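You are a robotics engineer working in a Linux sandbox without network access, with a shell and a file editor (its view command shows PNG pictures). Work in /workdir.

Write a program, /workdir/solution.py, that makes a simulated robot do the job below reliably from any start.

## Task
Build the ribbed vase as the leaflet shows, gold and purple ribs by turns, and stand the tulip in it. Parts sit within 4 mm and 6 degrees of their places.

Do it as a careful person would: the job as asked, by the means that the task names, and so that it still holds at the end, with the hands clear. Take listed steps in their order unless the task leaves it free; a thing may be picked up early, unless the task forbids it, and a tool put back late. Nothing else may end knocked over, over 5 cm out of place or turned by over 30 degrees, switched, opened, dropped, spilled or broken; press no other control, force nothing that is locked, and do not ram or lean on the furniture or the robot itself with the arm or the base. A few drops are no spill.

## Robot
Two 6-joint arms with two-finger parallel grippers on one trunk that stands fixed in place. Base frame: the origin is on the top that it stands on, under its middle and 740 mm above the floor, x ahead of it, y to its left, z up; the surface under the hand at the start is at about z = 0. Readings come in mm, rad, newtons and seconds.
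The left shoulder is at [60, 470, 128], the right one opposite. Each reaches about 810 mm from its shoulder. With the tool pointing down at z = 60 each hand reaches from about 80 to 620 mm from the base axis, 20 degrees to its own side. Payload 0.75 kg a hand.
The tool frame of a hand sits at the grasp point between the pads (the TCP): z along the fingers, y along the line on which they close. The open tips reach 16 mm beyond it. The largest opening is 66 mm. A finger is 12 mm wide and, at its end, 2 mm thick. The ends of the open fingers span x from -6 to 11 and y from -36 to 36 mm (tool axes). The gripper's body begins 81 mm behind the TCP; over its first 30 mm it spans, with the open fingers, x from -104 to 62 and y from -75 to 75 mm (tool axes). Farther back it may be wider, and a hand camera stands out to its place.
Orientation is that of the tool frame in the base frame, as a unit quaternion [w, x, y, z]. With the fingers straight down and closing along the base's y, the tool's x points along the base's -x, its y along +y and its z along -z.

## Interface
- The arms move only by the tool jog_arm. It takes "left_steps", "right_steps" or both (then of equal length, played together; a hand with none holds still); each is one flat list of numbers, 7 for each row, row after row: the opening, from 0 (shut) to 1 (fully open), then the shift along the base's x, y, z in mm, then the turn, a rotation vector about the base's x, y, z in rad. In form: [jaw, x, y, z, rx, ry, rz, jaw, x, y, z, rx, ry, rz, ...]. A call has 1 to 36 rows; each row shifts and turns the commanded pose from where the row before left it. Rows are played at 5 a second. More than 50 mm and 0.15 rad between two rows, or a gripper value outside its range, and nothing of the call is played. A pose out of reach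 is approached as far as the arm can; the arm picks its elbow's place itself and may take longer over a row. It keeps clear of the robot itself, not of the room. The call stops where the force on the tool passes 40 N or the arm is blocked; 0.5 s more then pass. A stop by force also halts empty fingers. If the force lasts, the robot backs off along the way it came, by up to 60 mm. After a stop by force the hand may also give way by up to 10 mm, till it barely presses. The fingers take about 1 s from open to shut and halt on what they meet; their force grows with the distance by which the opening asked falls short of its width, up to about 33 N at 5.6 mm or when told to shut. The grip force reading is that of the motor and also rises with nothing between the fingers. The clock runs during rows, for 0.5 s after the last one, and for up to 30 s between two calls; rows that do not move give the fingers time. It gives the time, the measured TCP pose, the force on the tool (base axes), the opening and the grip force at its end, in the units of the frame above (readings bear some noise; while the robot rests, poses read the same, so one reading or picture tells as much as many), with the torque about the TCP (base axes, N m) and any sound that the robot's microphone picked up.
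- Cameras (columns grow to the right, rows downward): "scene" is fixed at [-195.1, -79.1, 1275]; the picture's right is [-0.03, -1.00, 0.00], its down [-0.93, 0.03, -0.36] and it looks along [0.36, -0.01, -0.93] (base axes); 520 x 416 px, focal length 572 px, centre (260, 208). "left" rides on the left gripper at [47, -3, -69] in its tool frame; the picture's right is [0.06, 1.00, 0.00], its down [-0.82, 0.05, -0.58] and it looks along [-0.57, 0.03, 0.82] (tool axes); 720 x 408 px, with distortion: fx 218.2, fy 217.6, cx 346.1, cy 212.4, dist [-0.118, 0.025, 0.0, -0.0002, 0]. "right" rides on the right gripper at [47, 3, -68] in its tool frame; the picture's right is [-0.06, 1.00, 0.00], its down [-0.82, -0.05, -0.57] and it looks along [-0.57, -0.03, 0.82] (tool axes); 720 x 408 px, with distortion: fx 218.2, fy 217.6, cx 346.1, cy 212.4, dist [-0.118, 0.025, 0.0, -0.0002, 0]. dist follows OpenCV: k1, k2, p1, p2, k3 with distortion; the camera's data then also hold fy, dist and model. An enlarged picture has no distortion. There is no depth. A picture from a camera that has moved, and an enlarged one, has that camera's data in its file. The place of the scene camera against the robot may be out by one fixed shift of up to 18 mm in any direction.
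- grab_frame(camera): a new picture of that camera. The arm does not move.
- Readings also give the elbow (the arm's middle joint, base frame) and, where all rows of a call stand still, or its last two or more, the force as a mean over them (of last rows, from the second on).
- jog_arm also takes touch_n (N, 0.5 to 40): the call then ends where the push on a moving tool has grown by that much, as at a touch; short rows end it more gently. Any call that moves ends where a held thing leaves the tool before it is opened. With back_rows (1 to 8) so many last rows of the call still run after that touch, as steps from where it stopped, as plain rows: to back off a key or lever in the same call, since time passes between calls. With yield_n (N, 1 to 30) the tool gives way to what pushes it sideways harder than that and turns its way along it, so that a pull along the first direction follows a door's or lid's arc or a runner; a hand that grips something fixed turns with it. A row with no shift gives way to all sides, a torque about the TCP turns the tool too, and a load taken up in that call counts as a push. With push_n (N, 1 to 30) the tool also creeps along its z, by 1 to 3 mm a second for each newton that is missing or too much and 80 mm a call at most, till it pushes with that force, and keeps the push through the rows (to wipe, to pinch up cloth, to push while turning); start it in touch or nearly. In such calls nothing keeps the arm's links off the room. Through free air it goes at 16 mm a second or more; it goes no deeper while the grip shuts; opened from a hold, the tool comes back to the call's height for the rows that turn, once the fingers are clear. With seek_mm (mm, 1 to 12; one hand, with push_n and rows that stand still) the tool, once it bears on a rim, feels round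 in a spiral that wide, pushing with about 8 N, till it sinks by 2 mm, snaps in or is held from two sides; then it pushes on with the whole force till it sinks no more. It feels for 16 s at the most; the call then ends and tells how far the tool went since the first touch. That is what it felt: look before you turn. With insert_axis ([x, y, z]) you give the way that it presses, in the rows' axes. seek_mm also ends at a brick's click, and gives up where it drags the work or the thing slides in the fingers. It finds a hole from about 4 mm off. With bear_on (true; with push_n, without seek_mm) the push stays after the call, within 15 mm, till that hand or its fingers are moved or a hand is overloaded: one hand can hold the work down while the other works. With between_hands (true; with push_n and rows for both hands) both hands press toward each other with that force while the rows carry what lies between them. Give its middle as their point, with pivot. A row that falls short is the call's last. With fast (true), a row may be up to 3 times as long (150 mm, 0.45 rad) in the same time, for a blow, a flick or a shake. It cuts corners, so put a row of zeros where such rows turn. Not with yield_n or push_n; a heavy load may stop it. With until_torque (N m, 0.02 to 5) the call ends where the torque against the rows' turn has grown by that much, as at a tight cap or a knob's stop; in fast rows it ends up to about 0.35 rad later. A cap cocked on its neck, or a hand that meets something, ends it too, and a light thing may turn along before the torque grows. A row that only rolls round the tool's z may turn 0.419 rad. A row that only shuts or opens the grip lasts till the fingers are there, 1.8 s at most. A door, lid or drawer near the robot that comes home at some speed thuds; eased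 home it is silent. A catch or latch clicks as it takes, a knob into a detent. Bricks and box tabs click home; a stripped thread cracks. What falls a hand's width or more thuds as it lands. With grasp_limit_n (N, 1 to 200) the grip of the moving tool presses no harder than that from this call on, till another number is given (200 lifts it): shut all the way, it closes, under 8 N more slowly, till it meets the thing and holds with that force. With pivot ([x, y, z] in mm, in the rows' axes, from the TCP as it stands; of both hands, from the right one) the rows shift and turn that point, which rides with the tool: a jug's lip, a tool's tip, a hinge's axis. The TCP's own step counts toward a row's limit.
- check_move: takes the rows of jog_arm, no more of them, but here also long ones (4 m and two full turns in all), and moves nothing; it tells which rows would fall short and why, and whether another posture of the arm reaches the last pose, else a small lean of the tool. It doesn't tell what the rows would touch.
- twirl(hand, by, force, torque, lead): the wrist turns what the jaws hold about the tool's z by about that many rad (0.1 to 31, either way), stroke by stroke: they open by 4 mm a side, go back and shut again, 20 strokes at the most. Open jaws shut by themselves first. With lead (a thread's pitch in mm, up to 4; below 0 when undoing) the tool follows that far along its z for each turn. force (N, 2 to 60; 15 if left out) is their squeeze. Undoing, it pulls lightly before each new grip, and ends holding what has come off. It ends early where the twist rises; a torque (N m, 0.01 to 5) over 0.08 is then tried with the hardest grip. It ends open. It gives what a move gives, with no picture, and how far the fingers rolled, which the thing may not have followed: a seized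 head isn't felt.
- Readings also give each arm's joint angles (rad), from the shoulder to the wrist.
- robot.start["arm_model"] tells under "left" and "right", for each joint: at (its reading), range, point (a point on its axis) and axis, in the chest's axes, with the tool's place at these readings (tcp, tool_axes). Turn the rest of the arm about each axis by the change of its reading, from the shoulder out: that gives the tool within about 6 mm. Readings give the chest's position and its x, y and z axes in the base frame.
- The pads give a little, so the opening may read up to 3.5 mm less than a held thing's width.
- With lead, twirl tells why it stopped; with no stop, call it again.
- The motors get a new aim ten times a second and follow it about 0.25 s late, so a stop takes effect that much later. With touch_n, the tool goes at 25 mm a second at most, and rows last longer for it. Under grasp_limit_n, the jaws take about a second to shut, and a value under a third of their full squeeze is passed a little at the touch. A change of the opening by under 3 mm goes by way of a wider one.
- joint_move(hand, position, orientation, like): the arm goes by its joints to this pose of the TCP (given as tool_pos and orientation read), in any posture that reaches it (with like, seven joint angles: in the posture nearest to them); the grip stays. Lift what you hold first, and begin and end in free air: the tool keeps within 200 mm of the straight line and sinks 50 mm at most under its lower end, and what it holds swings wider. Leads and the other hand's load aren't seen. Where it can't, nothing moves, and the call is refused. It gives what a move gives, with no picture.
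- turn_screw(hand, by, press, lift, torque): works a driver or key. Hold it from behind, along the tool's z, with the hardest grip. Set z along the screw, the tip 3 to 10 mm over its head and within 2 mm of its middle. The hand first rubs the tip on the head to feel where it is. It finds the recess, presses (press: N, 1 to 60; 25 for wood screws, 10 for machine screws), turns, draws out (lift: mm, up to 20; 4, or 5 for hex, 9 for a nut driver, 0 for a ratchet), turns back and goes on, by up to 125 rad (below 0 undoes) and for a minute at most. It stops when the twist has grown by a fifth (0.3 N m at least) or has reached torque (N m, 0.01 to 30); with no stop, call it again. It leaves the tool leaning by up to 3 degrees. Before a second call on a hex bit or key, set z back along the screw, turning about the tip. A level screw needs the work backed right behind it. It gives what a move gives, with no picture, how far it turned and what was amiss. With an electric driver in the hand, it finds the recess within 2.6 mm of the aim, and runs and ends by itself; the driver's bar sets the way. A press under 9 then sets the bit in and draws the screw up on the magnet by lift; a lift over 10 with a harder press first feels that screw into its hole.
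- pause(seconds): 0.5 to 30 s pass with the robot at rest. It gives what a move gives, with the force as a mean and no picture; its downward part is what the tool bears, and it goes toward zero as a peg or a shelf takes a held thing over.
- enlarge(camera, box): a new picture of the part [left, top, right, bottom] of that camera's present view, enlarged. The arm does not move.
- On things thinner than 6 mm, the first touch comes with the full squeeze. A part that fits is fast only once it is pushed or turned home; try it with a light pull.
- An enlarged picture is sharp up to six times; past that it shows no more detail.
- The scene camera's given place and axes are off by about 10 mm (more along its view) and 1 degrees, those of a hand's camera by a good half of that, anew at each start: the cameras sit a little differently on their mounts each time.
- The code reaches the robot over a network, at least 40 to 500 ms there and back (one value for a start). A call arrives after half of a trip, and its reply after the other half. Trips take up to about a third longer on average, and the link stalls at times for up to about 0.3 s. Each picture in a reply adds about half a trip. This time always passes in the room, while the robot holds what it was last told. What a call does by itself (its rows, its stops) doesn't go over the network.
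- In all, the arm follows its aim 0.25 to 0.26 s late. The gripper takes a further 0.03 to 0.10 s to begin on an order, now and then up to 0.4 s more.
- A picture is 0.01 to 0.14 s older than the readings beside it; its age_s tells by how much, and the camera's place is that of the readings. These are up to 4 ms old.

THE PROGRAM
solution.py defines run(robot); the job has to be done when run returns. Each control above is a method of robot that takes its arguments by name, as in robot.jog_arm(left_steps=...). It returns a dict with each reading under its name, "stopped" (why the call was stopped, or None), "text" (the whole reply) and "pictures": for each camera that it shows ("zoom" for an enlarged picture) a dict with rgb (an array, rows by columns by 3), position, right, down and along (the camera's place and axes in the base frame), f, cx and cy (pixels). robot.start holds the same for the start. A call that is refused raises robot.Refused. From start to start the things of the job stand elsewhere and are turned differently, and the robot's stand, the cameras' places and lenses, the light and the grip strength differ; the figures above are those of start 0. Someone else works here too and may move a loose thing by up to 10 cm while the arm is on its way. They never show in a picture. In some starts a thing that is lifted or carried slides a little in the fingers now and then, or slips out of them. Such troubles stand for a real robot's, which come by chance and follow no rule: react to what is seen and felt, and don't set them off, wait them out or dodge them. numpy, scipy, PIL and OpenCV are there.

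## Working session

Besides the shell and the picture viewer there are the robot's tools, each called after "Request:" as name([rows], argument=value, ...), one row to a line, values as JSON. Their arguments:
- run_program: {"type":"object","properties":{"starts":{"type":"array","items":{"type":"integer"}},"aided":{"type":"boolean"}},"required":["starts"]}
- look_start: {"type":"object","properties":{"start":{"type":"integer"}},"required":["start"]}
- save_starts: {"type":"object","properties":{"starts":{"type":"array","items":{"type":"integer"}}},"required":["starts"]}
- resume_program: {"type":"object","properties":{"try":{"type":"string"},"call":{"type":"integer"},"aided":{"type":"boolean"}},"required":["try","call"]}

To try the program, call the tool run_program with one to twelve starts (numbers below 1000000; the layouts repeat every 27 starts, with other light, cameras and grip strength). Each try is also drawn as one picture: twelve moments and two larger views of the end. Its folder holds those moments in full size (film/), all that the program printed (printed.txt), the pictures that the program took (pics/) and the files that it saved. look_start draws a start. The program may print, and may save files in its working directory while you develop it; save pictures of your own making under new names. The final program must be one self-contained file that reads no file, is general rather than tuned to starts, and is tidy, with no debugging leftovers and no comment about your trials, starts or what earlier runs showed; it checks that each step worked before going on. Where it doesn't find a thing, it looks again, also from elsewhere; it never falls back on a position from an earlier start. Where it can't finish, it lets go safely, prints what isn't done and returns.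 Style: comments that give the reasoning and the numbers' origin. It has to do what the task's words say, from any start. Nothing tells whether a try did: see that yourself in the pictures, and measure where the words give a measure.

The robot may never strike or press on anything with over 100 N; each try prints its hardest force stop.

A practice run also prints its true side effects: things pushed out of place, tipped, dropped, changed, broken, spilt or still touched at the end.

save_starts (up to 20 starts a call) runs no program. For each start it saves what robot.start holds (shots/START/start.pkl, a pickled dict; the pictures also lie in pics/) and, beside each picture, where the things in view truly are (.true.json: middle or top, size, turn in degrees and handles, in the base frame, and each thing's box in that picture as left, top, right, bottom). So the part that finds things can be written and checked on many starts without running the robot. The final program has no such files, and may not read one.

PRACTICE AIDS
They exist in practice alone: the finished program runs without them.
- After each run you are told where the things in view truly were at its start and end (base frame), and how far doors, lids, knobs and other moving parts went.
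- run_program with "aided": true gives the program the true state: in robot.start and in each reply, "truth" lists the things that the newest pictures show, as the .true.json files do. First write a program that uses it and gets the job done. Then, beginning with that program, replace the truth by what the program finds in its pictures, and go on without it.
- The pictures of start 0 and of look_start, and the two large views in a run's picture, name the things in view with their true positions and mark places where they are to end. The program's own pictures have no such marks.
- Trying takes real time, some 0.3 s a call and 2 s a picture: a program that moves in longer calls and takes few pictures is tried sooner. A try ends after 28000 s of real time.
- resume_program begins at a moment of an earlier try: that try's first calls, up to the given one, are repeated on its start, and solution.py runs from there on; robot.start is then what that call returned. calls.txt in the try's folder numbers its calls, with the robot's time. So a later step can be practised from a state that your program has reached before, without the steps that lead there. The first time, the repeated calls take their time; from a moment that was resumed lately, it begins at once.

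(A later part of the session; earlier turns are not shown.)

```bash
cd /workdir; cat src/e_job.py
```

```text
# ----------------------------------------------------------------- the job

def hand_pose(p, yaw=0.0, tilt=0.0, roll=0.0):
    """Fingers down, the camera looking toward `yaw`; tilt swings the tips that way too."""
    return Pose(p, about(EZ, yaw) @ about(EY, -tilt) @ about(EX, roll) @ DOWN)


def best_of(candidates, penalty):
    """The (score, item) that is best after its penalty, which is only worked out where it can matter."""
    best = (-math.inf, None)
    for score, item in sorted(candidates, key=lambda c: -c[0]):
        if score <= best[0]:
            break
        best = max(best, (score - penalty(item), item), key=lambda c: c[0])
    return best


def resting(shape, pose):
    """A fitted pose, raised by as much as it sinks into the mat or the table."""
    return pose.shifted(0, 0, max(0, -Thing(shape, pose).gap_to(FLOOR)))


def squared(grip, tool):
    """A part's pose in the tool's frame, keeping only what the pads allow: a shift along them and a turn between them."""
    return Pose().nudged(Pose().to(grip @ tool) * vec(1, 0, 1, 0, 1, 0)) @ tool.inv()


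@functools.cache
def clear_of(shape, grasp):
    """How far back from a grasp the fingers are clear of the part; None if the part does not fit the hand there."""
    part = [Thing(shape)]
    if Thing(hand_shape(round(grasp.width) + 4), grasp.tool).gap_to(part) < 1:
        return None
    return next((by for by in range(45, 200, 10) if Thing(hand_shape(0), backed(grasp.tool, by)).gap_to(part) > 8), None)


def room_between(giver, taker):
    """The clearance between two holds on one part, as the taker comes, as both hold and as the giver opens."""
    old, new = giver.grasp, taker.grasp
    return min(Thing(hand_shape(round(a)), taker.tool).gap_to([Thing(hand_shape(round(b)), giver.tool)])
               for a, b in ((new.opening, old.width), (new.width, old.width), (new.width, old.release)))


def grips(hold):
    return hold.arm.gap() > 0.3 * hold.grasp.width


# A way to hold a part: the hand, its grasp, the tool's pose in the part's frame (the grasp's, spun
# round the part or as measured), and how far back from there the fingers are clear of it.
Hold = namedtuple("Hold", "score arm grasp tool clear")

# Where a hold brings a part: a seat, with the part's spin there and the height from which it is
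# let go. For a handover the seat is in the air and `taker` is the other hand's hold.
Plan = namedtuple("Plan", "score hold seat spin drop taker", defaults=[None])

# A plan that scores under this is tight or awkward enough to look for a detour.
POOR = -12
DEPTH, LOW, FORCE = 0.5, -1.5, 3.5


class Job:
    def __init__(self, robot):
        self.link = Link(robot)
        self.arms = self.link.arms
        self.foot = Thing(FOOT, Pose((0, 0, FOOT_TOP)))
        # What stays with the robot if the mat slides, with its poses in the base frame.
        self.room = [Thing(STANDS)]
        # The part in hand, the hold on it, and its pose in the tool's frame.
        self.held = self.hold = self.grip = None
        # How often each (hand, grasp, seat's name) has failed.
        self.failures = Counter()
        ribs = [Part(f"{kind.colour} rib {n % 3 + 1}", kind, rack_seat(y, 0 if abs(y) == 190 else 180))
                for n, (kind, y) in enumerate(zip([GOLD] * 3 + [PURPLE] * 3, RACK_PLACES))]
        self.parts = ribs + [Part("tube", TUBE, HOLDER), Part("collar", COLLAR), Part("tulip", TULIP)]

    # ---- where things are

    @property
    def holder(self):
        return self.hold and self.hold.arm

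    def other(self, arm):
        return self.arms[arm is self.arms[0]]

    def limbs(self, arm, q=None, gap=None):
        """An arm's hand, forearm and load."""
        things = limb(arm, arm.joints() if q is None else q, arm.gap() if gap is None else gap)
        return things + ([Thing(self.held.shape, things[0].pose @ self.grip)] if arm is self.holder else [])

    def scenery(self, but=None):
        things = FIXTURES + [self.foot] + self.parts + [Thing(t.shape, self.arms[1].base() @ t.pose) for t in self.room]
        return [t for t in things if t.pose is not None and t is not but and t is not self.held]

    def clearance(self, arm):
        """How near the arm and its load come to anything, as a function of its joint angles."""
        neighbour = self.limbs(self.other(arm))
        things, gap = self.scenery() + FLOOR + neighbour[2:], max(arm.gap(), arm.jaw * MAX_GAP)
        # The other arm is given 20 mm more, as only part of it is modelled; so is a spot where this one was stopped.
        return lambda q: min([min(t.gap_to(things), t.gap_to(neighbour[:2]) - 20) for t in self.limbs(arm, q, gap)]
                             + [arm.travel(q, snag) - 20 for snag in arm.snags])

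    def slot(self, angle):
        # From the gate, 18 mm farther out, a rib comes in without passing over its neighbours.
        return Seat(angle, self.foot.pose @ Pose(SLOT_RADIUS * heading(angle), about(EZ, angle)), [15], 18 * heading(angle) + 34 * EZ)

    def middle_seat(self, part):
        """Heights of the tube, collar and tulip over the foot's top, from the parts' own sizes."""
        z, entries, drops = {"tube": (-16, [147, 16], (0, 4, 8)), "collar": (112, [19], (0,)),
                             "tulip": (-12, [154], range(8, 50, 7))}[part.name]
        return Seat(part.name, self.foot.pose.shifted(0, 0, z), entries, (max(entries[0], 142 - z) + 16) * EZ, drops)

    def clearings(self, part, posture):
        """Seats on the mat for a part in this posture, those with most room round them first."""
        things, seats = self.scenery(part), []
        for x, y, yaw in itertools.product(range(-80, 140, 30), range(-270, 271, 45), range(0, 360, 30)):
            pose = Pose(R=about(EZ, yaw)) @ posture
            pose = pose.shifted(vec(x, y, BOARD_Z - pose(part.shape.corners)[:, 2].min()) - pose(part.shape.centre) * [1, 1, 0])
            corners = pose(part.shape.corners)[:, :2]
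            if np.all((corners > BOARD_BOX[::2]) & (corners < BOARD_BOX[1::2])) and (yaw == 0 or part.kind is not COLLAR):
                seats.append((Thing(part.shape, pose).gap_to(things) - norm((pose.p - part.middle())[:2]) / 100, pose))
        return [Seat("mat", pose, [], 50 * EZ, (2,)) for room, pose in sorted(seats, key=lambda s: -s[0])[:12] if room > 8]

    def rests(self, part):
        """Free places where a part can be put down and taken anew; if it can stand, then where it stands."""
        stands = [rack_seat(y, yaw) for y in RACK_PLACES for yaw in (0, 180) if part.shape is GOLD.shape]
        stands += [HOLDER] * (part.kind is TUBE)
        taken = [other.seat.name for other in self.parts if other.seat]
        return [seat for seat in stands if seat.name not in taken] or self.clearings(part, part.kind.lying[0])

    # ---- moving

    def check(self, stopped):
        """Turn a lost load or a cut-short move into a Trouble."""
        if stopped and self.held:
            self.link.call("pause", seconds=1.5)
        if self.held and not grips(self.hold):
            part, seat = self.held, self.held.last_seat
            part.doubt, part.last_seen = True, self.holder.pose()(self.grip.p)
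            # Lost over a seat, it may have dropped straight into it.
            part.seat = seat if seat and norm((seat.pose.p - part.last_seen)[:2]) < 60 else None
            self.hold, self.held, part.pose = None, None, part.seat and seat.pose
            raise Trouble(f"the {part.name} slipped out of the fingers")
        if stopped:
            raise Trouble(f"a move was cut short: {stopped}")

    def withdraw(self, arm):
        """After a mishap the hand may be in among things: a load comes out upward, bare fingers backward."""
        clearance = self.clearance(arm)
        for _ in range(14):
            out = arm.pose().shifted(15 * EZ) if arm is self.holder else backed(arm.pose(), 15)
            if clearance(arm.joints()) > 2.5 or arm.solve(out, 0.03) is None:
                break
            self.glide(arm, out, 5, False)

    def go(self, arm, goal):
        """Take a clear way to a pose or to joint angles."""
        self.withdraw(arm)
        q = arm.solve(goal, 0.03) if isinstance(goal, Pose) else goal
        corners = None if q is None else route(arm, q, self.clearance(arm))
        if corners is None:
            raise Trouble(f"the {arm.side} arm has no clear way")
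        self.traverse(arm, corners)

    def traverse(self, arm, corners):
        """Follow a route. Where it is cut short the arm backs off by 50 mm, and shuns that spot from then on."""
        start, path = arm.joints(), arm.sweep(corners)
        stopped = arm.follow(path)
        if stopped:
            here = arm.joints()
            arm.snags.append(here)
            done = path[:np.argmin(arm.travel(here, np.array(path)))]
            arm.follow(arm.sweep([next((q for q in reversed(done) if arm.travel(here, q) > 50), start)], 12), False)
        self.check(stopped)

    def glide(self, arm, goal, speed, free=True, push=0):
        self.check(arm.glide(goal, speed, free, push))

    def park(self, arm):
        """High beside its own stand, the hand is out of the other's way."""
        arm.jaw = float(arm is not self.holder)
        q = arm.inverse(hand_pose((230, -arm.sign * 420, 290), arm.sign * 30))
        if arm.travel(arm.joints(), q) > 40:
            self.go(arm, q)

    # ---- looking

    def look(self, arm, thing):
        """An enlarged picture of a thing; the full one before it fixes the camera's place."""
        view = arm.look()
        uv = view.pixels(thing.pose(thing.shape.corners))
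        rim = 22 * view.f[0] / norm(thing.middle() - view.pose.p)
        low = np.clip(uv.min(0) - rim, 0, view.size - 40)
        high = np.clip(uv.max(0) + rim, low + 40, view.size)
        close = arm.look(vec(low, high).astype(int).tolist())
        close.blockers, close.whole = self.blockers(thing, self.arms), view
        close.joints = {each: each.joints() for each in self.arms}
        return close

    def blockers(self, thing, arms):
        return self.scenery(thing) + [t for arm in arms for t in self.limbs(arm)[:2 if thing is self.held else 3]]

    def viewpoints(self, arm, thing, heights, dips, taken=()):
        """The best (score, joint angles) from which the arm's camera sees a thing, well apart from those taken.

        `heights` are in degrees over the thing, `dips` how far it lies toward the fingers in the picture."""
        centre, here, eye = thing.middle(), arm.joints(), arm.mount().p
        flat = thing.shape is GOLD.shape
        candidates = []
        for yaw, height, dip, far in itertools.product(range(0, 360, 15), heights, dips, (200, 250, 320, 400)):
            sight = heading(yaw) * math.cos(math.radians(height)) - EZ * math.sin(math.radians(height))
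            apart = min((math.degrees(math.acos(min(sight @ unit(centre - place), 1))) for place in taken), default=90)
            if apart < 20:
                continue
            tool = hand_pose(centre - far * sight, yaw, 55 - height - dip) @ Pose(-eye)
            q = arm.solve(tool, 0.15)
            if q is not None:
                side_on = flat * 5 * (1 - min(abs(sight @ thing.pose.R[:, 1]), 0.9))
                candidates.append((-far / 100 - arm.travel(here, q) / 400 - side_on - arm.awkwardness(q)
                                   - abs(height - heights[0]) / 20 - max(0, 35 - apart) / 2, q))
        clearance = self.clearance(arm)
        things = self.blockers(thing, [self.other(arm)])

        def penalty(q):
            if clearance(q) < 18:
                return math.inf
            hand = limb(arm, q, MAX_GAP)[0]
            camera = hand.pose(eye)
            points = thing.pose(outline(thing.shape, thing.pose.inv()(camera), 6.0)[0])
            return 8 * hidden(camera, points, things + [hand]).mean()

        return best_of(candidates, penalty)

    def views_of(self, thing, arms, heights, dips, count=2):
        """Enlarged pictures of a thing from different sides, by the arm that is best placed."""
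        arm, (_, q) = max(((arm, self.viewpoints(arm, thing, heights, dips)) for arm in arms), key=lambda c: c[1][0])
        views, arm.jaw = [], 1.0
        if len(arms) > 1:
            self.park(self.other(arm))
        self.withdraw(arm)
        tried = []
        while q is not None and len(tried) < count + 2:
            tried.append((arm.true_pose(q) @ arm.mount()).p)
            corners = route(arm, q, self.clearance(arm))
            if corners:
                self.traverse(arm, corners)
                views.append(self.look(arm, thing))
            q = self.viewpoints(arm, thing, heights, dips, tried)[1] if len(views) < count else None
        if not views:
            raise Trouble("no camera can be brought into view")
        return views

    def survey(self):
        """Calibrate both arms on the mat's grid, in postures that turn every joint, high over all parts."""
        views = {}
        for arm in self.arms:
            # The foot stands about this far ahead and to the right; the grid search allows for 160 mm either way.
            arm.errors[:2] = -250, 60
            views[arm] = [arm.place_view(View(self.link.state["pictures"][arm.side]), 8)]
        for arm in self.arms:
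            if not arm.fixes:
                arm.errors[:2] = self.other(arm).errors[:2]
        for x, y, z, yaw, tilt, roll in ((20, 140, 230, 0, 0, 0), (30, 200, 240, 60, -10, 0), (60, 140, 230, -40, 15, 0),
                                         (40, 150, 215, 95, 0, 0), (20, 200, 215, 10, -20, 15), (40, 180, 215, 30, 20, -15)):
            goals = {arm: arm.solve(hand_pose((x, -arm.sign * y, z), arm.sign * yaw, tilt, arm.sign * roll)) for arm in self.arms}
            self.check(self.link.follow({arm: arm.sweep([q]) for arm, q in goals.items() if q is not None}))
            for arm in self.arms:
                # Three fixes make the model good to 5 mm, a quarter of a square.
                views[arm].append(arm.look(cells=8 if not arm.fixes else 1 if len(arm.fixes) < 3 else 0))
        for arm in self.arms:
            if len(arm.fixes) < 3:
                raise Trouble(f"the {arm.side} camera does not find the mat")
            arm.teal = np.median(np.vstack([v.log_colours(1.0)[mat_mask(v)] for v in views[arm]]), 0)
            for view in views[arm]:
                view.teal = arm.teal
        views = [view for arm in self.arms for view in views[arm] if view.fixed]
        self.room.append(Thing(LEAFLET, self.arms[1].base().inv() @ leaflet_pose(views)))
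        for part in self.parts[-2:]:
            self.spot(part, views)

    def take_stock(self):
        """After a mishap: has the part in hand slid, and has the mat, perhaps by whole squares?"""
        if self.held:
            self.measure_grip(False, (40, 40, 40))
        arm = self.other(self.holder or self.arms[1])
        self.park(self.other(arm))
        arm.jaw = 1.0
        for y, yaw in ((140, 0), (200, 50), (220, 0)):
< truncated lines 290-458 >
...right = (tools[arm] for arm in self.arms)
        across = unit(right.R[:, 2] - left.R[:, 2])
        side = unit(np.cross(across, max(left.R.T, key=lambda axis: -abs(axis @ across))))
        frame = Pose((left.p + right.p) / 2, np.column_stack([side, across, np.cross(side, across)]))
        candidates = []
        for x, z, yaw, roll in itertools.product((220, 290, 360), (210, 280), (-25, 0, 25), range(0, 360, 30)):
            pose = self.arms[0].base() @ Pose((x, 0, z), about(EZ, yaw) @ about(EY, roll)) @ frame.inv()
            stops = [(hold.arm, hold.arm.solve(backed(pose @ hold.tool, by), 0.2)) for hold in holds for by in (0, hold.clear)]
            if all(q is not None for _, q in stops):
                candidates.append((-max(arm.awkwardness(q) for arm, q in stops) - abs(yaw) / 50, (pose, stops)))
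        things = self.scenery(part) + FLOOR

        def penalty(candidate):
            pose, stops = candidate
            limbs = [limb(arm, q, MAX_GAP) for arm, q in stops]
            room = min(t.gap_to(things) for t in [Thing(part.shape, pose)] + sum(limbs, []))
            return 0 if min(room, limbs[0][1].gap_to(limbs[2]), limbs[2][1].gap_to(limbs[0])) > 25 else math.inf

        score, candidate = best_of(candidates, penalty)
        return score, candidate and candidate[0]

    def plan_handover(self, part, holds, seat):
        """The best way to pass a part to the other hand, so that this can bring it to a seat; or None."""
        holds, pairs = list(holds), []
        for grasp, arm in itertools.product(part.kind.grasps, self.arms):
            givers, clear = [hold for hold in holds if hold.arm is not arm], clear_of(part.shape, grasp)
            put = givers and clear and self.plan(part, [Hold(0, arm, grasp, grasp.tool, clear)], seat)
            for giver, spin in itertools.product(givers if put else [], part.kind.spins[::3]):
                if giver.tool.R[:, 2] @ spin.R @ grasp.tool.R[:, 2] < 0.3:
                    failed = self.failures[giver.arm, giver.grasp, "air"] + self.failures[arm, grasp, "air"]
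                    pairs.append((giver.score - giver.grasp.cost / 8 + put.score - 3 * failed,
                                  (giver, put.hold._replace(tool=spin @ grasp.tool))))
        poses = {}

        def penalty(pair):
            room = room_between(*pair)
            if room < 8 or len(poses) > 25:
                return math.inf
            score, poses[pair] = self.meeting(part, *pair)
            return 0.4 * max(0, 16 - room) - score

        score, pair = best_of(pairs, penalty)
        return pair and Plan(score, pair[0], Seat("air", poses[pair], [], 0 * EZ), Pose(), 0, pair[1])

    def reach(self, part, holds, seat):
        """The best way to a seat, straight or by way of the other hand; or None."""
        best = self.plan(part, copy.copy(holds), seat)
        if not best or best.score < POOR:
            other = self.plan_handover(part, copy.copy(holds), seat)
            best = other if other and (not best or other.score - 3 > best.score) else best
        return best

    def choose(self, part, seat):
        """The way to the seat; failing that, to a place from which there is one."""
        def holds(pose, source):
            return itertools.tee(self.holds(part, pose, source), 1)[0]

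        now = holds(part.pose, part.seat)
        best = self.reach(part, now, seat)
        if not best and not part.seat:
            detours = [(plan, rest) for rest in self.rests(part) if (plan := self.reach(part, now, rest))]
            best = next((plan for plan, rest in sorted(detours, key=lambda d: -d[0].score)
                         if self.reach(part, holds(rest.pose, rest if rest.entries else None), seat)), None)
        if not best:
            part.doubt = True
            raise Trouble(f"no grasp brings the {part.name} to its place")
        return best

    # ---- handling

    def take(self, part, hold):
        """Shut the fingers on a part, which the other hand may be holding."""
        arm, grasp, kind, giver = hold.arm, hold.grasp, part.kind, self.holder
        if not giver:
            self.park(self.other(arm))
        arm.jaw = grasp.opening / MAX_GAP
        self.go(arm, backed(part.pose @ hold.tool, hold.clear))
        if giver:
            part.pose = giver.pose() @ self.grip
        spread, pivot = ((0.4, 0.4, 0.4, 2, 1, 1), Pose(part.pose.p)) if part.seat else ((2, 2, 0.7, 1, 1, 1.5), None)
        view = self.look(arm, part)
        pose, share = fit([view], kind.colour, kind.face, part.pose, spread, pivot)
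        if share < 0.35:
            part.doubt = True
            raise Trouble(f"the {part.name} is not where it was")
        if kind is TUBE and not (part.seat or giver) and mouth_is_at_bottom(view, pose):
            part.pose = pose @ Pose(158 * EZ, about(EX, 180))
            raise Trouble("the tube lies the other way round")
        part.pose = resting(part.shape, pose)
        tool = part.pose @ hold.tool
        self.glide(arm, backed(tool, hold.clear - 8), 5)
        self.glide(arm, backed(tool, 14), 8)
        self.glide(arm, backed(tool, 5), 4)
        self.glide(arm, tool, 3, bool(part.seat or giver))
        if part.seat or giver:
            arm.settle(tool, within=0.8, tries=2)
        there = norm(arm.pose().p - tool.p) < 5
        if there:
            arm.set_jaw(0)
        # The pads give by up to 4 mm.
        if not (there and grips(hold) and -4.8 < arm.gap() - grasp.width < 2.5):
            self.release(hold, grasp.opening)
            part.doubt = True
            raise Trouble(f"the fingers missed the {part.name}")
        given, self.hold, self.held = self.hold, hold, part
        # Shutting, the fingers square the part to themselves.
        self.grip = squared(arm.pose().inv() @ part.pose, hold.tool)
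        if given:
            self.release(given, given.grasp.release)
            self.park(giver)

    def lift(self):
        arm, part = self.holder, self.held
        tool, rise = arm.pose(), (part.seat.gate[2] if part.seat else 40) * EZ
        part.seat, part.last_seat = None, part.seat
        self.glide(arm, tool.shifted(rise / 2), 3, False)
        self.glide(arm, tool.shifted(rise), 6, False)

    def release(self, hold, gap):
        hold.arm.set_jaw(gap)
        tool = hold.arm.pose()
        self.glide(hold.arm, backed(tool, 20), 4)
        self.glide(hold.arm, backed(tool, hold.clear), 8)

    def let_go(self, seat):
        hold, part = self.hold, self.held
        # With the push taken off first, the hand does not jump as the fingers open.
        self.glide(hold.arm, hold.arm.pose(), 4, False)
        self.hold = self.held = None
        part.pose, part.seat, part.doubt = seat.pose, seat if seat.entries else None, True
        self.release(hold, hold.grasp.release)

    def miss(self, home):
        """Where the held part's tip is against its place at this pose of the tool."""
        tip = self.grip(self.held.kind.tip)
        return self.holder.pose()(tip) - home(tip)

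    def press(self, goal, speed, newtons):
        arm = self.holder
        self.glide(arm, goal, speed, False, arm.push_down(self.grip(self.held.kind.tip), newtons))

    def sink(self, home, level, aside=np.zeros(2)):
        """Down to a level over home or to a stop, with a push of some 5 N at most."""
        stalls = 0
        while stalls < 2 and (now := self.miss(home))[2] > level + 1:
            # The seat guides the part, and the hand goes with it.
            across = aside + np.clip(now[:2] - aside, -1, 1)
            self.press(home.shifted(across, max(now[2] - 6, level - 1)), 2, 1.5 * stalls)
            stalls = stalls + 1 if now[2] - self.miss(home)[2] < 0.8 else 0

    def tap(self, home, start, end):
        """Tap the tip along a line on the rim. Under a steady push it would stick; the soft arm would only bend."""
        arm, tip, height = self.holder, self.grip(self.held.kind.tip), self.miss(home)[2] - DEPTH
        ends = [arm.toward(arm.joints(), home.shifted(spot, height), tip) for spot in (start, end)]
        path = [(arm.joints() + ends[0]) / 2, ends[0]] + list(np.linspace(*ends, 30))
        self.check(arm.follow(path, False, np.outer([LOW, LOW, FORCE, FORCE] * 8, arm.push_down(tip, 1))))

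    def lower(self, plan, spread):
        """Lower the held part into its seat; True once it is in. After a miss it is back at the gate."""
        arm, seat = self.holder, plan.seat
        home, aside = seat.pose @ plan.spin @ self.grip.inv(), np.zeros(2)
        self.go(arm, home.shifted(seat.gate))
        self.held.last_seat = seat
        self.glide(arm, home.shifted(0, 0, seat.gate[2] - 6), 6)
        for entry, level in zip(seat.entries, seat.entries[1:] + [plan.drop or -3]):
            if self.miss(home)[2] > entry + 10:
                self.glide(arm, home.shifted(aside, entry + 7), 4)
            arm.settle(home.shifted(aside, entry + 3.5), self.grip(self.held.kind.tip), 0.7, 3)
            self.glide(arm, home.shifted(aside, entry - 2), 2, False)
            self.press(home.shifted(aside, self.miss(home)[2] - 2), 1, 2)
            # A tab is bevelled at its ends but not on its sides, so the taps go to and fro across its slot.
            lines = [aside + spread * np.array([(along, -across), (along, across)]) @ seat.pose.R[:2, :2].T
                     for along, across in ((0, 1), (0, -1.7), (1, 1.3), (-1, -1.3), (0, 2))]
            # Heights are good to 2 mm, so only a part that has sunk by over twice that has gone in.
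            while self.miss(home)[2] > entry - 4.5:
                if not lines:
                    self.glide(arm, home.shifted(aside, seat.gate[2] - 6), 3, False)
                    self.glide(arm, home.shifted(seat.gate), 6)
                    return False
                self.tap(home, *lines.pop(0))
            aside = np.clip(self.miss(home)[:2], -3, 3)
            self.sink(home, max(level, entry - 18), aside)
            while (height := self.miss(home)[2]) > level + 32:
                self.glide(arm, home.shifted(aside, max(height - 25, level + 14)), 5)
        if level < entry - 18:
            self.sink(home, level, aside)
        return True

    def insert(self, plan, seat_for):
        """Bring the held part into the plan's seat and let it go there."""
        part, to_vase = self.held, plan.seat.name == seat_for().name
        for spread in (1.5, 2, 2.5):
            self.go(self.holder, plan.seat.pose.shifted(plan.seat.gate) @ plan.spin @ self.grip.inv())
            self.measure_grip(to_vase and part.name not in ("collar", "tulip"))
            self.park(self.other(self.holder))
            plan = self.plan(part, self.holds(part, part.pose, None), seat_for() if to_vase else plan.seat)
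            if plan is None:
                raise Trouble(f"the {part.name} has slid too far in the fingers")
            if self.lower(plan, spread):
                return self.let_go(plan.seat)
            self.take_stock()
        raise Trouble(f"the {part.name} does not go in")

    def hand_over(self, plan):
        part, taker = self.held, plan.taker
        self.park(taker.arm)
        self.go(self.holder, plan.seat.pose @ self.grip.inv())
        self.measure_grip(False)
        if room_between(self.hold._replace(tool=self.grip.inv()), taker) < 5:
            raise Trouble(f"the {part.name} has slid too far in the fingers")
        self.take(part, taker)

    def lay(self, plan):
        """Lay the held part on the mat."""
        arm, home = self.holder, plan.seat.pose @ plan.spin @ self.grip.inv()
        self.go(arm, home.shifted(plan.seat.gate))
        self.glide(arm, home.shifted(0, 0, 12), 6)
        self.glide(arm, home.shifted(0, 0, plan.drop), 3, False)
        self.let_go(plan.seat)

    def set_down(self):
        """Lay the held part on a clear stretch of the mat, flat if the hand allows, else turned as it is."""
        part = self.held
        for posture in part.kind.lying + [Pose(R=self.holder.pose().R @ self.grip.R)]:
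            for seat in self.clearings(part, posture):
                if plan := self.plan(part, self.holds(part, part.pose, None), seat):
                    return self.lay(plan)

    def put(self, part, seat_for):
        """Bring a part to its place in the vase; `seat_for` tells where that is by now."""
        play, shaken = 1, False
        self.failures.clear()
        for arm in self.arms:
            arm.snags.clear()
        for _ in range(16):
            plan = None
            # What stops the arms again and again is not to be pushed aside.
            if sum(len(arm.snags) for arm in self.arms) > 4:
                break
            try:
                if shaken:
                    shaken = False
                    self.take_stock()
                if not self.held and part.doubt and not self.find(part):
                    print(f"the {part.name} is nowhere to be seen")
                    break
                seat, pressing = seat_for(), False
                if part.seat and part.seat.name == seat.name:
                    beside, above, lean = part.offset(seat)
                    if beside < play and abs(above) < 3.5 and lean < 6:
                        return
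                    # Pulled out of the foot, a rib jams and lifts it; so it is only ever pressed farther in.
                    pressing, play = part.shape is GOLD.shape and above < 12, 1.5
                plan = self.choose(part, seat)
                if not self.held:
                    self.take(part, plan.hold)
                    if pressing:
                        self.sink(seat.pose @ self.grip.inv(), -3)
                        self.let_go(seat)
                        continue
                    self.lift()
                if plan.taker:
                    self.hand_over(plan)
                elif plan.seat.entries:
                    self.insert(plan, seat_for)
                else:
                    self.lay(plan)
            except Trouble as trouble:
                print(trouble)
                shaken = plan is not None
                for hold in filter(None, (plan.hold, plan.taker) if plan else ()):
                    self.failures[hold.arm, hold.grasp, plan.seat.name] += 1
        raise Trouble(f"the {part.name} is not in its place")

    def build(self):
        self.survey()
        # The leaflet: gold ribs, then purple ones between them, the tube, the collar, the tulip.
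        for part, angle in zip(self.parts, (270, 30, 150, 90, 330, 210)):
            self.put(part, functools.partial(self.slot, angle))
        for part in self.parts[6:]:
            self.put(part, functools.partial(self.middle_seat, part))

    def leave(self):
        if self.held:
            self.set_down()
        for arm in self.arms:
            self.park(arm)


def run(robot):
    job = Job(robot)
    for step in (job.build, job.leave):
        try:
            step()
        except Trouble as trouble:
            print("not done:", trouble)
```

```bash
cd /workdir; sed -n 280,462p src/e_job.py
```

```text
            self.spot(part, views)

    def take_stock(self):
        """After a mishap: has the part in hand slid, and has the mat, perhaps by whole squares?"""
        if self.held:
            self.measure_grip(False, (40, 40, 40))
        arm = self.other(self.holder or self.arms[1])
        self.park(self.other(arm))
        arm.jaw = 1.0
        for y, yaw in ((140, 0), (200, 50), (220, 0)):
            self.go(arm, hand_pose((20, -arm.sign * y, 240), arm.sign * yaw))
            if arm.look(cells=4).fixed:
                break

    def spot(self, part, views):
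        """Look for a part that lies loose; it gets the pose that the pictures agree with best, if any.

        Two views are taken to be aimed at it, so both have to agree; of more, any one will do."""
        best, guesses = 0.45, []
        for view in views:
            view.blockers = self.scenery(part)
            guesses += [(score, guess, views if len(views) == 2 else [view]) for score, guess in lying_guesses(view, part.kind)]
        for _, guess, witnesses in sorted(guesses, key=lambda g: -g[0])[:20]:
            pose, share = fit(witnesses, part.kind.colour, part.kind.face, guess, (5, 5, 2, 4, 4, 4))
            if share > best:
                best, part.pose = share, pose
        return best > 0.45

    def find(self, part):
        """Measure a part from two sides; if it is not where it was, search the table, nearest first."""
        if part.pose is not None:
            if self.measure(part):
                return True
            part.last_seen, part.pose, part.seat = part.middle(), None, None
        spots = [vec(x, y, 0) for x in (-130, 0, 130) for y in (-400, -250, -90, 90, 250)]
        spots = [part.last_seen * [1, 1, 0]] + sorted(spots, key=lambda s: norm((s - part.last_seen)[:2]))
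        for heights, spot in itertools.product(((70, 55), (45, 35)), spots):
            try:
                views = self.views_of(Thing(Shape(box((-60, 60), (-60, 60), (9, 10))), Pose(spot)), self.arms, heights, (-20,), 1)
                if self.spot(part, [views[0].whole]) and self.measure(part):
                    return True
            except Trouble as trouble:
                print(trouble)
            part.pose = None
        return False

    def measure(self, part):
        """Refit a part's pose from two sides; True if it is there."""
        kind = part.kind
        views = self.views_of(part, self.arms, (35, 50, 20) if part.seat else (60, 70, 45), (0, -20))
        pose, share = fit(views, kind.colour, kind.face, part.pose, (4, 4, 4, 4, 4, 4))
        if share < 0.6 and not part.seat and self.spot(part, [view.whole for view in views]):
            pose, share = fit(views, kind.colour, kind.face, part.pose, (5, 5, 5, 8, 8, 5))
        if share > 0.45:
            part.pose, part.doubt = resting(part.shape, pose), False
            if part.seat and part.offset(part.seat)[0] > 4:
                part.seat = None
        return share > 0.45

    def measure_foot(self):
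        """The foot has a millimetre and two degrees of play between its stops, and each rib stirs it."""
        views = [self.look(arm, self.foot) for arm in self.arms]
        # Its rim always shows; its slots, which alone tell its turn, are hidden once most ribs are in.
        for colour, shape, turning in (("marble", FOOT, 0.1), ("holes", FOOT_HOLES, 1)):
            pose, share = fit(views, colour, shape, self.foot.pose, (0.7, 0.7, 0.1, 0.1, 0.1, turning))
            if share > 0.5:
                self.foot.pose = pose

    def measure_grip(self, with_foot, rises=(0, 40, 40)):
        """The other hand looks how the part sits in the fingers; it is raised while the view is poor."""
        arm, viewer, part = self.holder, self.other(self.holder), self.held
        best = (None, 0.0)
        for count, rise in enumerate(rises, 1):
            if rise and arm.solve(higher := arm.pose().shifted(rise * EZ), 0.03) is not None:
                self.go(arm, higher)
            part.pose = arm.look().tool @ self.grip
            # A rib held across its width faces the hand's own camera.
            views = [self.look(arm, part)] if part.shape is GOLD.shape and self.hold.grasp.width > 40 else []
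            score = self.viewpoints(viewer, part, (30, 45, 15), (0, 15))[0]
            if score > POOR or (count == len(rises) and not views):
                views += self.views_of(part, [viewer], (30, 45, 15), (0, 15))
            if views:
                if with_foot:
                    self.measure_foot()
                best = max(best, self.fit_grip(views), key=lambda f: f[1])
                if best[1] > 0.7:
                    break
        if best[1] < 0.35:
            raise Trouble(f"the {part.name} cannot be made out in the fingers")
        part.pose, self.grip = arm.pose() @ best[0], best[0]

    def fit_grip(self, views):
        """The held part's pose in the tool's frame, and the share of its outline that bears this out."""
        arm, kind, tool = self.holder, self.held.kind, self.holder.pose()
        # The holding arm creeps by a millimetre or two meanwhile, so each view is moved along with it.
        for view in views:
            view.pose = tool @ arm.pose(view.joints[arm]).inv() @ view.pose
        # It can only have slid along the pads and turned between them; a flat one cannot even rock.
        best, rock = (None, 0.0), 0.5 if self.hold.grasp.width < 6 else 1.5
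        for angle in (0, 12, -12, 25, -25, 40, -40):
            guess = tool @ Pose(R=about(EY, angle)) @ self.grip
            pose, share = fit(views, kind.colour, kind.face, guess, (4, 0.7, 4, rock, 5, rock), tool)
            best = max(best, (tool.inv() @ pose, share), key=lambda f: f[1])
            if share > 0.7:
                break
        return best

    # ---- planning

    def rate(self, arm, ways, things):
        """The best (score, choice) of some ways, each a choice, its cost and the tool's poses with the fingers' gaps."""
        candidates = []
        for choice, cost, stops in ways:
            qs = list(itertools.takewhile(lambda q: q is not None, (arm.solve(tool, 0.04) for tool, _ in stops)))
            if len(qs) == len(stops) and abs(np.diff(qs, axis=0)).max() < 1.0:
                candidates.append((-cost - max(map(arm.awkwardness, qs)), (choice, qs, [gap for _, gap in stops])))

        def penalty(way):
            _, qs, gaps = way
            room = 7.0
            for q, gap in zip(qs + [(a + b) / 2 for a, b in zip(qs, qs[1:])], gaps + gaps[1:]):
                hand, fore = limb(arm, q, gap)
                # Fingertips may brush the table, which they cannot push away.
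                room = min(room, hand.gap_to(things), 2 * hand.gap_to(FLOOR) + 4, fore.gap_to(things + FLOOR) - 8)
                if room < 0:
                    return math.inf
            return 1.5 * (7 - room) + 5 * max(0, 2 - room)

        score, way = best_of(candidates, penalty)
        return score, way and way[0]

    def holds(self, part, pose, source):
        """The ways to get hold of a part that has this pose, in the source seat if any; the surest grasps first."""
        if part is self.held and pose is part.pose:
            yield self.hold._replace(score=0, tool=self.grip.inv())
            return
        lift, things = (source.gate[2] if source else 40) * EZ, self.scenery(part)
        for grasp, arm in itertools.product(sorted(part.kind.grasps, key=lambda g: g.cost), self.arms):
            if clear := clear_of(part.shape, grasp):
                tools = [(spin @ grasp.tool, pose @ spin @ grasp.tool) for spin in part.kind.spins]
                # What lies loose is best taken from straight above.
                ways = [(spun, (not source) * 5 * (1 + tool.R[2, 2]),
                         [(backed(tool, clear), grasp.opening), (tool, grasp.opening), (tool.shifted(lift), grasp.width)])
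                        for spun, tool in tools if tool.R[2, 2] < -0.2]
                score, spun = self.rate(arm, ways, things)
                if spun:
                    yield Hold(score, arm, grasp, spun, clear)

    def plan(self, part, holds, seat):
        """The best way to bring a part straight to a seat with one of these holds; or None."""
        best, things = None, self.scenery(part)
        for hold in holds:
            arm, grasp, ways = hold.arm, hold.grasp, []
            bound = hold.score - grasp.cost - 6 * self.failures[arm, grasp, seat.name]
            if best and -grasp.cost <= best.score:
                break
            if best and bound <= best.score:
                continue
            for spin in part.kind.spins:
                home = seat.pose @ spin @ hold.tool
                gate = home.shifted(seat.gate)
                # A hand that is there already should not swing round for a small gain.
                cost = min(4 * norm(arm.pose().to(home)[3:]), 2) if arm is self.holder else 0
                # A purple rib gets between the gold ones only over their tops or from farther out.
                if part.kind is PURPLE and seat.name in SLOT_ANGLES:
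                    cost += 12 * all(arm.solve(gate.shifted(d)) is None for d in (100 * EZ, 60 * heading(seat.name)))
                for drop in seat.drops:
                    end = home.shifted(drop * EZ)
                    ways.append(((spin, drop), cost + drop / 8, [(gate, grasp.width), (home.shifted(0, 0, seat.gate[2] - 6), grasp.width),
                                                                 (end, grasp.release), (backed(end, hold.clear), grasp.release)]))
            score, way = self.rate(arm, ways, things)
            if way and (not best or bound + score > best.score):
                best = Plan(bound + score, hold, seat, *way)
        return best

    def meeting(self, part, *holds):
        """The best (score, pose) for a part in the air at which both hands can hold it, pointing at each other."""
        tools = {hold.arm: hold.tool for hold in holds}
        left, right = (tools[arm] for arm in self.arms)
        across = unit(right.R[:, 2] - left.R[:, 2])
        side = unit(np.cross(across, max(left.R.T, key=lambda axis: -abs(axis @ across))))
        frame = Pose((left.p + right.p) / 2, np.column_stack([side, across, np.cross(side, across)]))
        candidates = []
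```

```bash
cd /workdir; cat src/b_arm.py
```

```text
# -------------------------------------------------------------------- arms

MAX_GAP = 66.0


class Arm:
    """One arm: its kinematics, the errors of its readings, and its motion.

    "Read" poses are those of the robot's readings, in the base frame. All others are true
    poses in the board's frame."""

    # The error model and how far each part may be out: the shoulder's place and turn on the
    # board, five joints' zero points, their bending under the hand's weight, the camera's seat.
    SPREAD = vec([300, 300, 2, 0.008, 0.008, 0.1], [0.015, 0.015, 0.05, 0.05, 0.05], [0.002, 0.003, 0.008, 0.008, 0.008],
                 [5, 5, 5], [0.008] * 3)

    # The motors' stiffness in N m per rad, from how the readings of force and pose go together.
    SERVO = vec(43, 125, 135, 10.4, 37, 30)
    # In rad, from how far the readings trail the commands: half of the dead band that friction gives
    # each joint; and for each unit of _weight, how much wider that band is and how far the joint sags.
    BAND = vec(0.0032, 0.0062, 0.0065, 0.003, 0.004, 0.002)
    WIDER = vec(0, 0.0026, 0, 0.002, 0, 0)
    SAG = vec(0, -0.005, -0.003, -0.007, -0.007, 0)

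    def __init__(self, link, side):
        self.link, self.side = link, side
        self.sign = 1 if side == "right" else -1
        model = link.state["arm_model"][side]
        points, at = np.array(model["point"]) + link.state["chest position"], model["at"]
        self.shoulder = points[1]
        upper, fore = points[3] - points[1], points[5] - points[3]
        self.lengths = norm(upper), norm(fore), norm(np.subtract(model["tcp"], model["point"][5]))
        # Joints are counted here by the links' own directions; the upper arm is cranked.
        self.crank = at[3] - math.acos(unit(upper) @ unit(fore))
        self.limits = np.sort([self._joints(r) for r in np.array(model["range"]).T], 0)
        # A nearly straight elbow or wrist makes small moves of the tool into wild ones of the joints.
        self.limits[0, [2, 4]] = 0.3
        self.jaw = 1.0
        self.last_fix = self.teal = None
        self.errors = np.zeros(len(self.SPREAD))
        self.fixes, self.trail, self.snags = [], [], []
        self.mounts = [self.read_pose().inv() @ View(link.state["pictures"][side]).read]
        self.read_mount = self.mounts[0]
        # At the start the arm has sunk to about three quarters of its sag.
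        self.command = self.joints() + 0.75 * self._sag(self.joints())
        self.bias, self.anchors = np.zeros(6), math.inf

    # ---- readings

    def reading(self, name):
        return self.link.state[self.side + "_" + name]

    def read_pose(self):
        w, x, y, z = self.reading("orientation")
        return Pose(self.reading("tool_pos"), Rotation.from_quat([x, y, z, w]).as_matrix())

    def _joints(self, r):
        return vec(self.sign * r[0], r[1] + self.crank, r[3] - self.crank, self.sign * r[4], r[5], self.sign * r[6])

    def joints(self, read=None):
        """The joint angles; the pose is read more finely than they are."""
        coarse = self._joints(self.reading("joint angles"))
        fine = self.inverse(read or self.read_pose())
        return coarse if fine is None or abs(fine - coarse).max() > 0.02 else fine

    def pose(self, q=None):
        """The tool's true pose; near the last fix on the grid, that fix mends what the model missed."""
        q = self.joints() if q is None else q
        pose = self.true_pose(q)
        if self.last_fix is not None:
            there, mend = self.last_fix
            pose = pose @ Pose().nudged(mend * math.exp(-(self.travel(q, there) / 200) ** 2))
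        return pose

    def gap(self):
        return self.reading("finger_gap")

    # ---- kinematics

    def chain(self, q):
        """The tool's read pose, and a point on each joint's axis with that axis."""
        base = turn(EZ * q[0])
        fore = base @ turn(EY * (q[1] + q[2]))
        rolled = fore @ turn(EZ * q[3])
        R = rolled @ turn(EY * q[4]) @ turn(EZ * q[5])
        elbow = self.shoulder + base @ vec(math.sin(q[1]), 0, math.cos(q[1])) * self.lengths[0]
        wrist = elbow + fore[:, 2] * self.lengths[1]
        return (Pose(wrist + R[:, 2] * self.lengths[2], R),
                np.array([self.shoulder, self.shoulder, elbow, wrist, wrist, wrist]),
                np.array([EZ, base[:, 1], base[:, 1], fore[:, 2], rolled[:, 1], R[:, 2]]))

    def inverse(self, read):
        """Joint angles for a read pose, with the elbow up and the wrist bent as at the start; or None."""
        l1, l2, l3 = self.lengths
        w = read.p - l3 * read.R[:, 2] - self.shoulder
        cos_bend = (w @ w - l1 * l1 - l2 * l2) / (2 * l1 * l2)
        if abs(cos_bend) >= 1:
            return None
        swing, bend = math.atan2(w[1], w[0]), math.acos(cos_bend)
        lean = math.atan2(norm(w[:2]), w[2]) - math.atan2(l2 * math.sin(bend), l1 + l2 * cos_bend)
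        M = (turn(EZ * swing) @ turn(EY * (lean + bend))).T @ read.R
        roll, pitch = math.atan2(M[1, 2], M[0, 2]), math.acos(min(max(M[2, 2], -1), 1))
        return np.array([swing, lean, bend, roll, pitch, math.atan2(M[2, 1], -M[2, 0])])

    def _weight(self, q):
        """The pull of the hand's weight on each joint, as a lever in units of 100 mm."""
        tool, points, axes = self.chain(q)
        lever = tool((-15, 0, -110)) - points
        return (axes[:, 1] * lever[:, 0] - axes[:, 0] * lever[:, 1]) / 100

    def joint_errors(self, q, errors):
        return vec(0, errors[6:11] + errors[11:16] * self._weight(q)[1:])

    def base(self, errors=None):
        errors = self.errors if errors is None else errors
        return Pose(self.shoulder).nudged(errors[:6]) @ Pose(-self.shoulder)

    def mount(self, errors=None):
        return self.read_mount.nudged((self.errors if errors is None else errors)[16:])

    def true_pose(self, q, errors=None):
        errors = self.errors if errors is None else errors
        return self.base(errors) @ self.chain(q + self.joint_errors(q, errors))[0]

    def solve(self, pose, margin=0.1):
        """The joint readings at which the tool truly has this pose; None if out of reach."""
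        q = self.inverse(self.base().inv() @ pose)
        if q is None:
            return None
        q = q - self.joint_errors(q, self.errors)
        return q if np.all((q > self.limits[0] + margin) & (q < self.limits[1] - margin)) else None

    def awkwardness(self, q):
        """Straight elbows and wrists move the tool less finely; near a stop there is no travel left for corrections.

        An elbow bent by under 0.55 rad has less than 15 mm of reach to spare."""
        slack = np.minimum(q - self.limits[0], self.limits[1] - q)
        return (5 * max(0, 0.7 - q[2]) + 40 * max(0, 0.55 - q[2]) + 4 * max(0, 0.7 - q[4]) + 0.4 * abs(q[3])
                + 2 * max(0, abs(q[5]) - 2.6) + 100 * np.maximum(0, 0.14 - slack).sum())

    # ---- calibration

    def learn(self, q, view, cells):
        """Refit the error model with one more picture of the grid; gives the camera's pose and covariance, or None."""
        guess = self.true_pose(q) @ self.mount()
        fix = locate_camera(view, guess, cells)
        if fix is None:
            return None
        miss = guess.to(fix[0])
        # After three fixes the model knows the camera's height to 5 mm and its tilt to 0.01 rad. A
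        # fix that differs by more has too few lines to go by, and may be out by a whole square.
        if len(self.fixes) > 2 and (abs(miss[2]) > 7 or norm(miss[3:5]) > 0.015):
            return None
        # The model itself holds to about 0.2 mm and 0.03 degrees.
        root = np.linalg.cholesky(np.linalg.inv(fix[1] + np.diag([0.2 ** 2] * 3 + [0.0005 ** 2] * 3))).T
        x, y, yaw = np.linalg.lstsq(root[:, [0, 1, 5]], root @ miss, rcond=None)[0]
        move = guess.nudged(vec(x, y, 0, 0, 0, yaw)) @ guess.inv()
        if not self.fixes:
            self.slide(move)
        elif len(self.fixes) > 4 and norm((x, y, 200 * yaw)) > 3.5:
            # No error of the model is that large: the mat has slid, for both arms and perhaps by more than it seems.
            if not cells:
                return self.learn(q, view, 2)
            for arm in self.link.arms:
                arm.slide(move)
        self.fixes.append((q, self._weight(q), fix[0], root))
        self.refit()
        return fix

    def slide(self, move):
        """Move the arm against the mat, and all its fixes with it."""
        self.errors[:6] = Pose(self.shoulder).to(move @ self.base() @ Pose(self.shoulder))
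        self.fixes = [(q, weight, move @ camera, root) for q, weight, camera, root in self.fixes]

    def refit(self):
        for _ in range(3):
            e = self.errors
            H, g = np.diag(self.SPREAD ** -2), -e * self.SPREAD ** -2
            base, mount = self.base(), self.mount()
            for q, weight, camera, root in self.fixes:
                tool, points, axes = self.chain(q + vec(0, e[6:11] + e[11:16] * weight[1:]))
                tool, points, axes = base @ tool, base(points), axes @ base.R.T
                seen = tool @ mount
                by_base = np.hstack([np.cross(np.eye(3), seen.p - points[0]), np.eye(3)]).T
                by_joint = np.hstack([np.cross(axes, seen.p - points), axes])[1:].T
                J = root @ np.hstack([np.eye(6)[:, :3], by_base, by_joint, by_joint * weight[1:], np.kron(np.eye(2), tool.R)])
                miss = root @ seen.to(camera)
                trust = 1 / math.sqrt(1 + miss @ miss / 12)
                H, g = H + trust * J.T @ J, g + trust * J.T @ miss
            self.errors = e + np.linalg.solve(H, g)

    def look(self, box=None, cells=0):
        """Take a picture. Its pose comes from the mat's grid if that shows, else from the model."""
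        if box is None:
            view = View(self.link.call("grab_frame", camera=self.side)["pictures"][self.side])
        else:
            view = View(self.link.call("enlarge", camera=self.side, box=box)["pictures"]["zoom"])
        return self.place_view(view, cells)

    def place_view(self, view, cells=0):
        if len(self.mounts) < 7:
            self.mounts.append(self.read_pose().inv() @ view.read)
            self.read_mount = self.mounts[0].nudged(np.mean([self.mounts[0].to(m) for m in self.mounts], 0))
        q = self.joints(view.read @ self.read_mount.inv())
        fix = self.learn(q, view, cells)
        view.fixed = fix is not None
        if view.fixed:
            # Where the grid says little, as along the line of sight, the model fills in.
            guess, loose = self.true_pose(q) @ self.mount(), np.diag([0.5 ** 2] * 3 + [0.002 ** 2] * 3)
            seen = guess.nudged(loose @ np.linalg.solve(loose + fix[1], guess.to(fix[0])))
            self.last_fix = q, Pose().to(self.true_pose(q).inv() @ seen @ self.mount().inv())
        view.tool, view.teal = self.pose(q), self.teal
        view.pose = view.tool @ self.mount()
        return view

    # ---- motion

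    def _sag(self, q):
        """How far the command must lie above the joints to carry the arm's weight."""
        return self.SAG * self._weight(q)

    def anchor(self):
        """Find the command again after a stop has changed it.

        The motors' torques tell the lag, but only to 3 mm and 0.01 rad, so this keeps a running mean."""
        q = self.joints()
        _, points, axes = self.chain(q)
        lever = (points[3] - points) / 1000
        torques = -(axes * (self.reading("torque") + np.cross(lever, self.reading("wrist_force")))).sum(1)
        self.anchors += 1
        self.command = self.command + (q + self._sag(q) + torques / self.SERVO - self.command) / self.anchors

    def push_down(self, point, newtons):
        """What to add to the joints' commands so that a point of the tool bears straight down.

        Merely aiming lower would also drive it sideways, as the joints give unequally."""
        tool, points, axes = self.chain(self.joints())
        return (axes * np.cross((tool(point) - points) / 1000, -newtons * EZ)).sum(1) / self.SERVO

    def rows_along(self, path, push):
        """A row for each set of joint angles, led by what each joint's friction takes.

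        The last rows let the arm come to rest and then take the lead off, or it would creep on."""
        q, commands = self.joints(), []
        for ahead, extra in zip(path, np.broadcast_to(push, (len(path), 6))):
            # A joint with little way to go is led by less than it needs to slide. It creeps
            # then, which is slow, but hardly feels the noise of the motors' aims.
            way, band = (ahead - q) * min(len(path), 4), self.BAND + self.WIDER * abs(self._weight(ahead))
            lead = band * (0.8 * np.tanh(way / 0.0015) + 0.2 * np.tanh(way / 0.008))
            commands.append(ahead + self._sag(ahead) + self.bias + extra + lead)
            q = ahead
        commands += [commands[-1]] * 3 + [commands[-1] - lead]
        poses = [self.chain(c)[0] for c in [self.command] + commands]
        self.command, rows = commands[-1], []
        for step in (a.to(b) for a, b in zip(poses, poses[1:])):
            # A row may take 50 mm and 0.15 rad at most.
            count = 1 + int(max(norm(step[:3]) / 49, norm(step[3:]) / 0.145))
            rows += [vec(self.jaw, step / count)] * count
        return rows

    def follow(self, path, free=True, push=0):
        return self.link.follow({self: path}, free, push)

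    def set_jaw(self, gap, **options):
        self.jaw = float(np.clip(gap / MAX_GAP, 0, 1))
        self.link.call("jog_arm", **{self.side + "_steps": [self.jaw, 0, 0, 0, 0, 0, 0] * 2}, **options)

    def sweep(self, corners, speed=32.0):
        """Joint angles, row by row, through these corners; slow at the end, still at each corner."""
        q, path = self.joints(), []
        for corner in corners:
            count = math.ceil(max(self.travel(q, corner) / speed, abs(corner - q)[1:].sum() / 0.2, 1))
            probe = [self.chain(q + t * (corner - q))[0] for t in np.linspace(0, 1, count + 1)]
            count = math.ceil(count * max(1, *(norm(a.to(b)[3:]) / 0.1 for a, b in zip(probe, probe[1:]))))
            steps = np.cumsum(vec(0.4, np.ones(count), 0.5, 0.2))
            path += [q + t * (corner - q) for t in steps / steps[-1]]
            q = corner
        return path

    @staticmethod
    def travel(q0, q1):
        """About how far the hand moves between two postures, from each joint's lever in mm."""
        return np.linalg.norm((q1 - q0) * vec(520, 480, 400, 260, 260, 110), axis=-1)

    def toward(self, q, goal, point=np.zeros(3)):
        """Joint angles near q for a tool pose, of which this point (tool axes) matters most."""
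        for _ in range(4):
            tool, points, axes = self.chain(q + self.joint_errors(q, self.errors))
            base, here = self.base(), self.pose(q)
            J = np.hstack([np.cross(axes, tool(point) - points) @ base.R.T, 60 * axes @ base.R.T]).T
            miss = vec(goal(point) - here(point), 60 * here.to(goal)[3:])
            q = q + np.linalg.solve(J.T @ J + 10 * np.eye(6), J.T @ miss)
        return q

    def glide(self, goal, speed, free=True, push=0):
        """Take the tool straight to a pose near by; speed is in mm a row."""
        q, here = self.joints(), self.pose()
        step = here.to(goal)
        count = max(1, math.ceil(max(norm(step[:3]), 200 * norm(step[3:])) / speed))
        shares = np.cumsum(vec(np.ones(count), [0.4] * (speed > 4 and count > 1)))
        path = []
        for share in shares / shares[-1]:
            q = self.toward(q, here.nudged(share * step))
            path.append(q)
        return self.follow(path, free, push)

    def settle(self, goal, point=np.zeros(3), within=0.5, tries=5):
        """Bring a point of the tool to its place in that pose; gives what is still missing."""
        for _ in range(tries):
            if norm((goal(point) - self.pose()(point)) * [1, 1, 0.4]) < within:
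                break
            self.glide(goal, 4)
        return goal(point) - self.pose()(point)


class Link:
    """The robot, with its arms and its newest readings."""

    def __init__(self, robot):
        self.robot = robot
        self.state = dict(robot.start)
        self.arms = [Arm(self, "left"), Arm(self, "right")]

    def call(self, name, **arguments):
        try:
            reply = getattr(self.robot, name)(**arguments)
        except self.robot.Refused as refusal:
            raise Trouble(f"{name} was refused: {refusal}") from refusal
        self.state.update(reply)
        return reply

    def follow(self, paths, free=True, push=0):
        """Move arms along their joint paths together; gives why they were cut short, or None.

        `free` says that they touch nothing, so that what they miss tells of their friction."""
        rows = {arm: arm.rows_along(path, push) for arm, path in paths.items()}
        count = max(map(len, rows.values()))
        rows = {arm: r + [vec(arm.jaw, np.zeros(6))] * (count - len(r)) for arm, r in rows.items()}
        # Long moves are split so that the last call has the rows that matter.
        for end in range(count % 36 or 36, count + 1, 36):
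            reply = self.call("jog_arm", **{arm.side + "_steps": np.ravel(r[max(end - 36, 0):end]).tolist()
                                            for arm, r in rows.items()})
            if stopped := reply["stopped"] or ("out of reach" if "out of reach" in reply["text"] else None):
                break
        for arm, path in paths.items():
            if stopped:
                arm.bias, arm.anchors = np.zeros(6), 0
            elif free:
                arm.bias += 0.45 * np.clip(path[-1] - arm.joints(), -0.01, 0.01)
            if arm.anchors < 16:
                arm.anchor()
        return stopped
```

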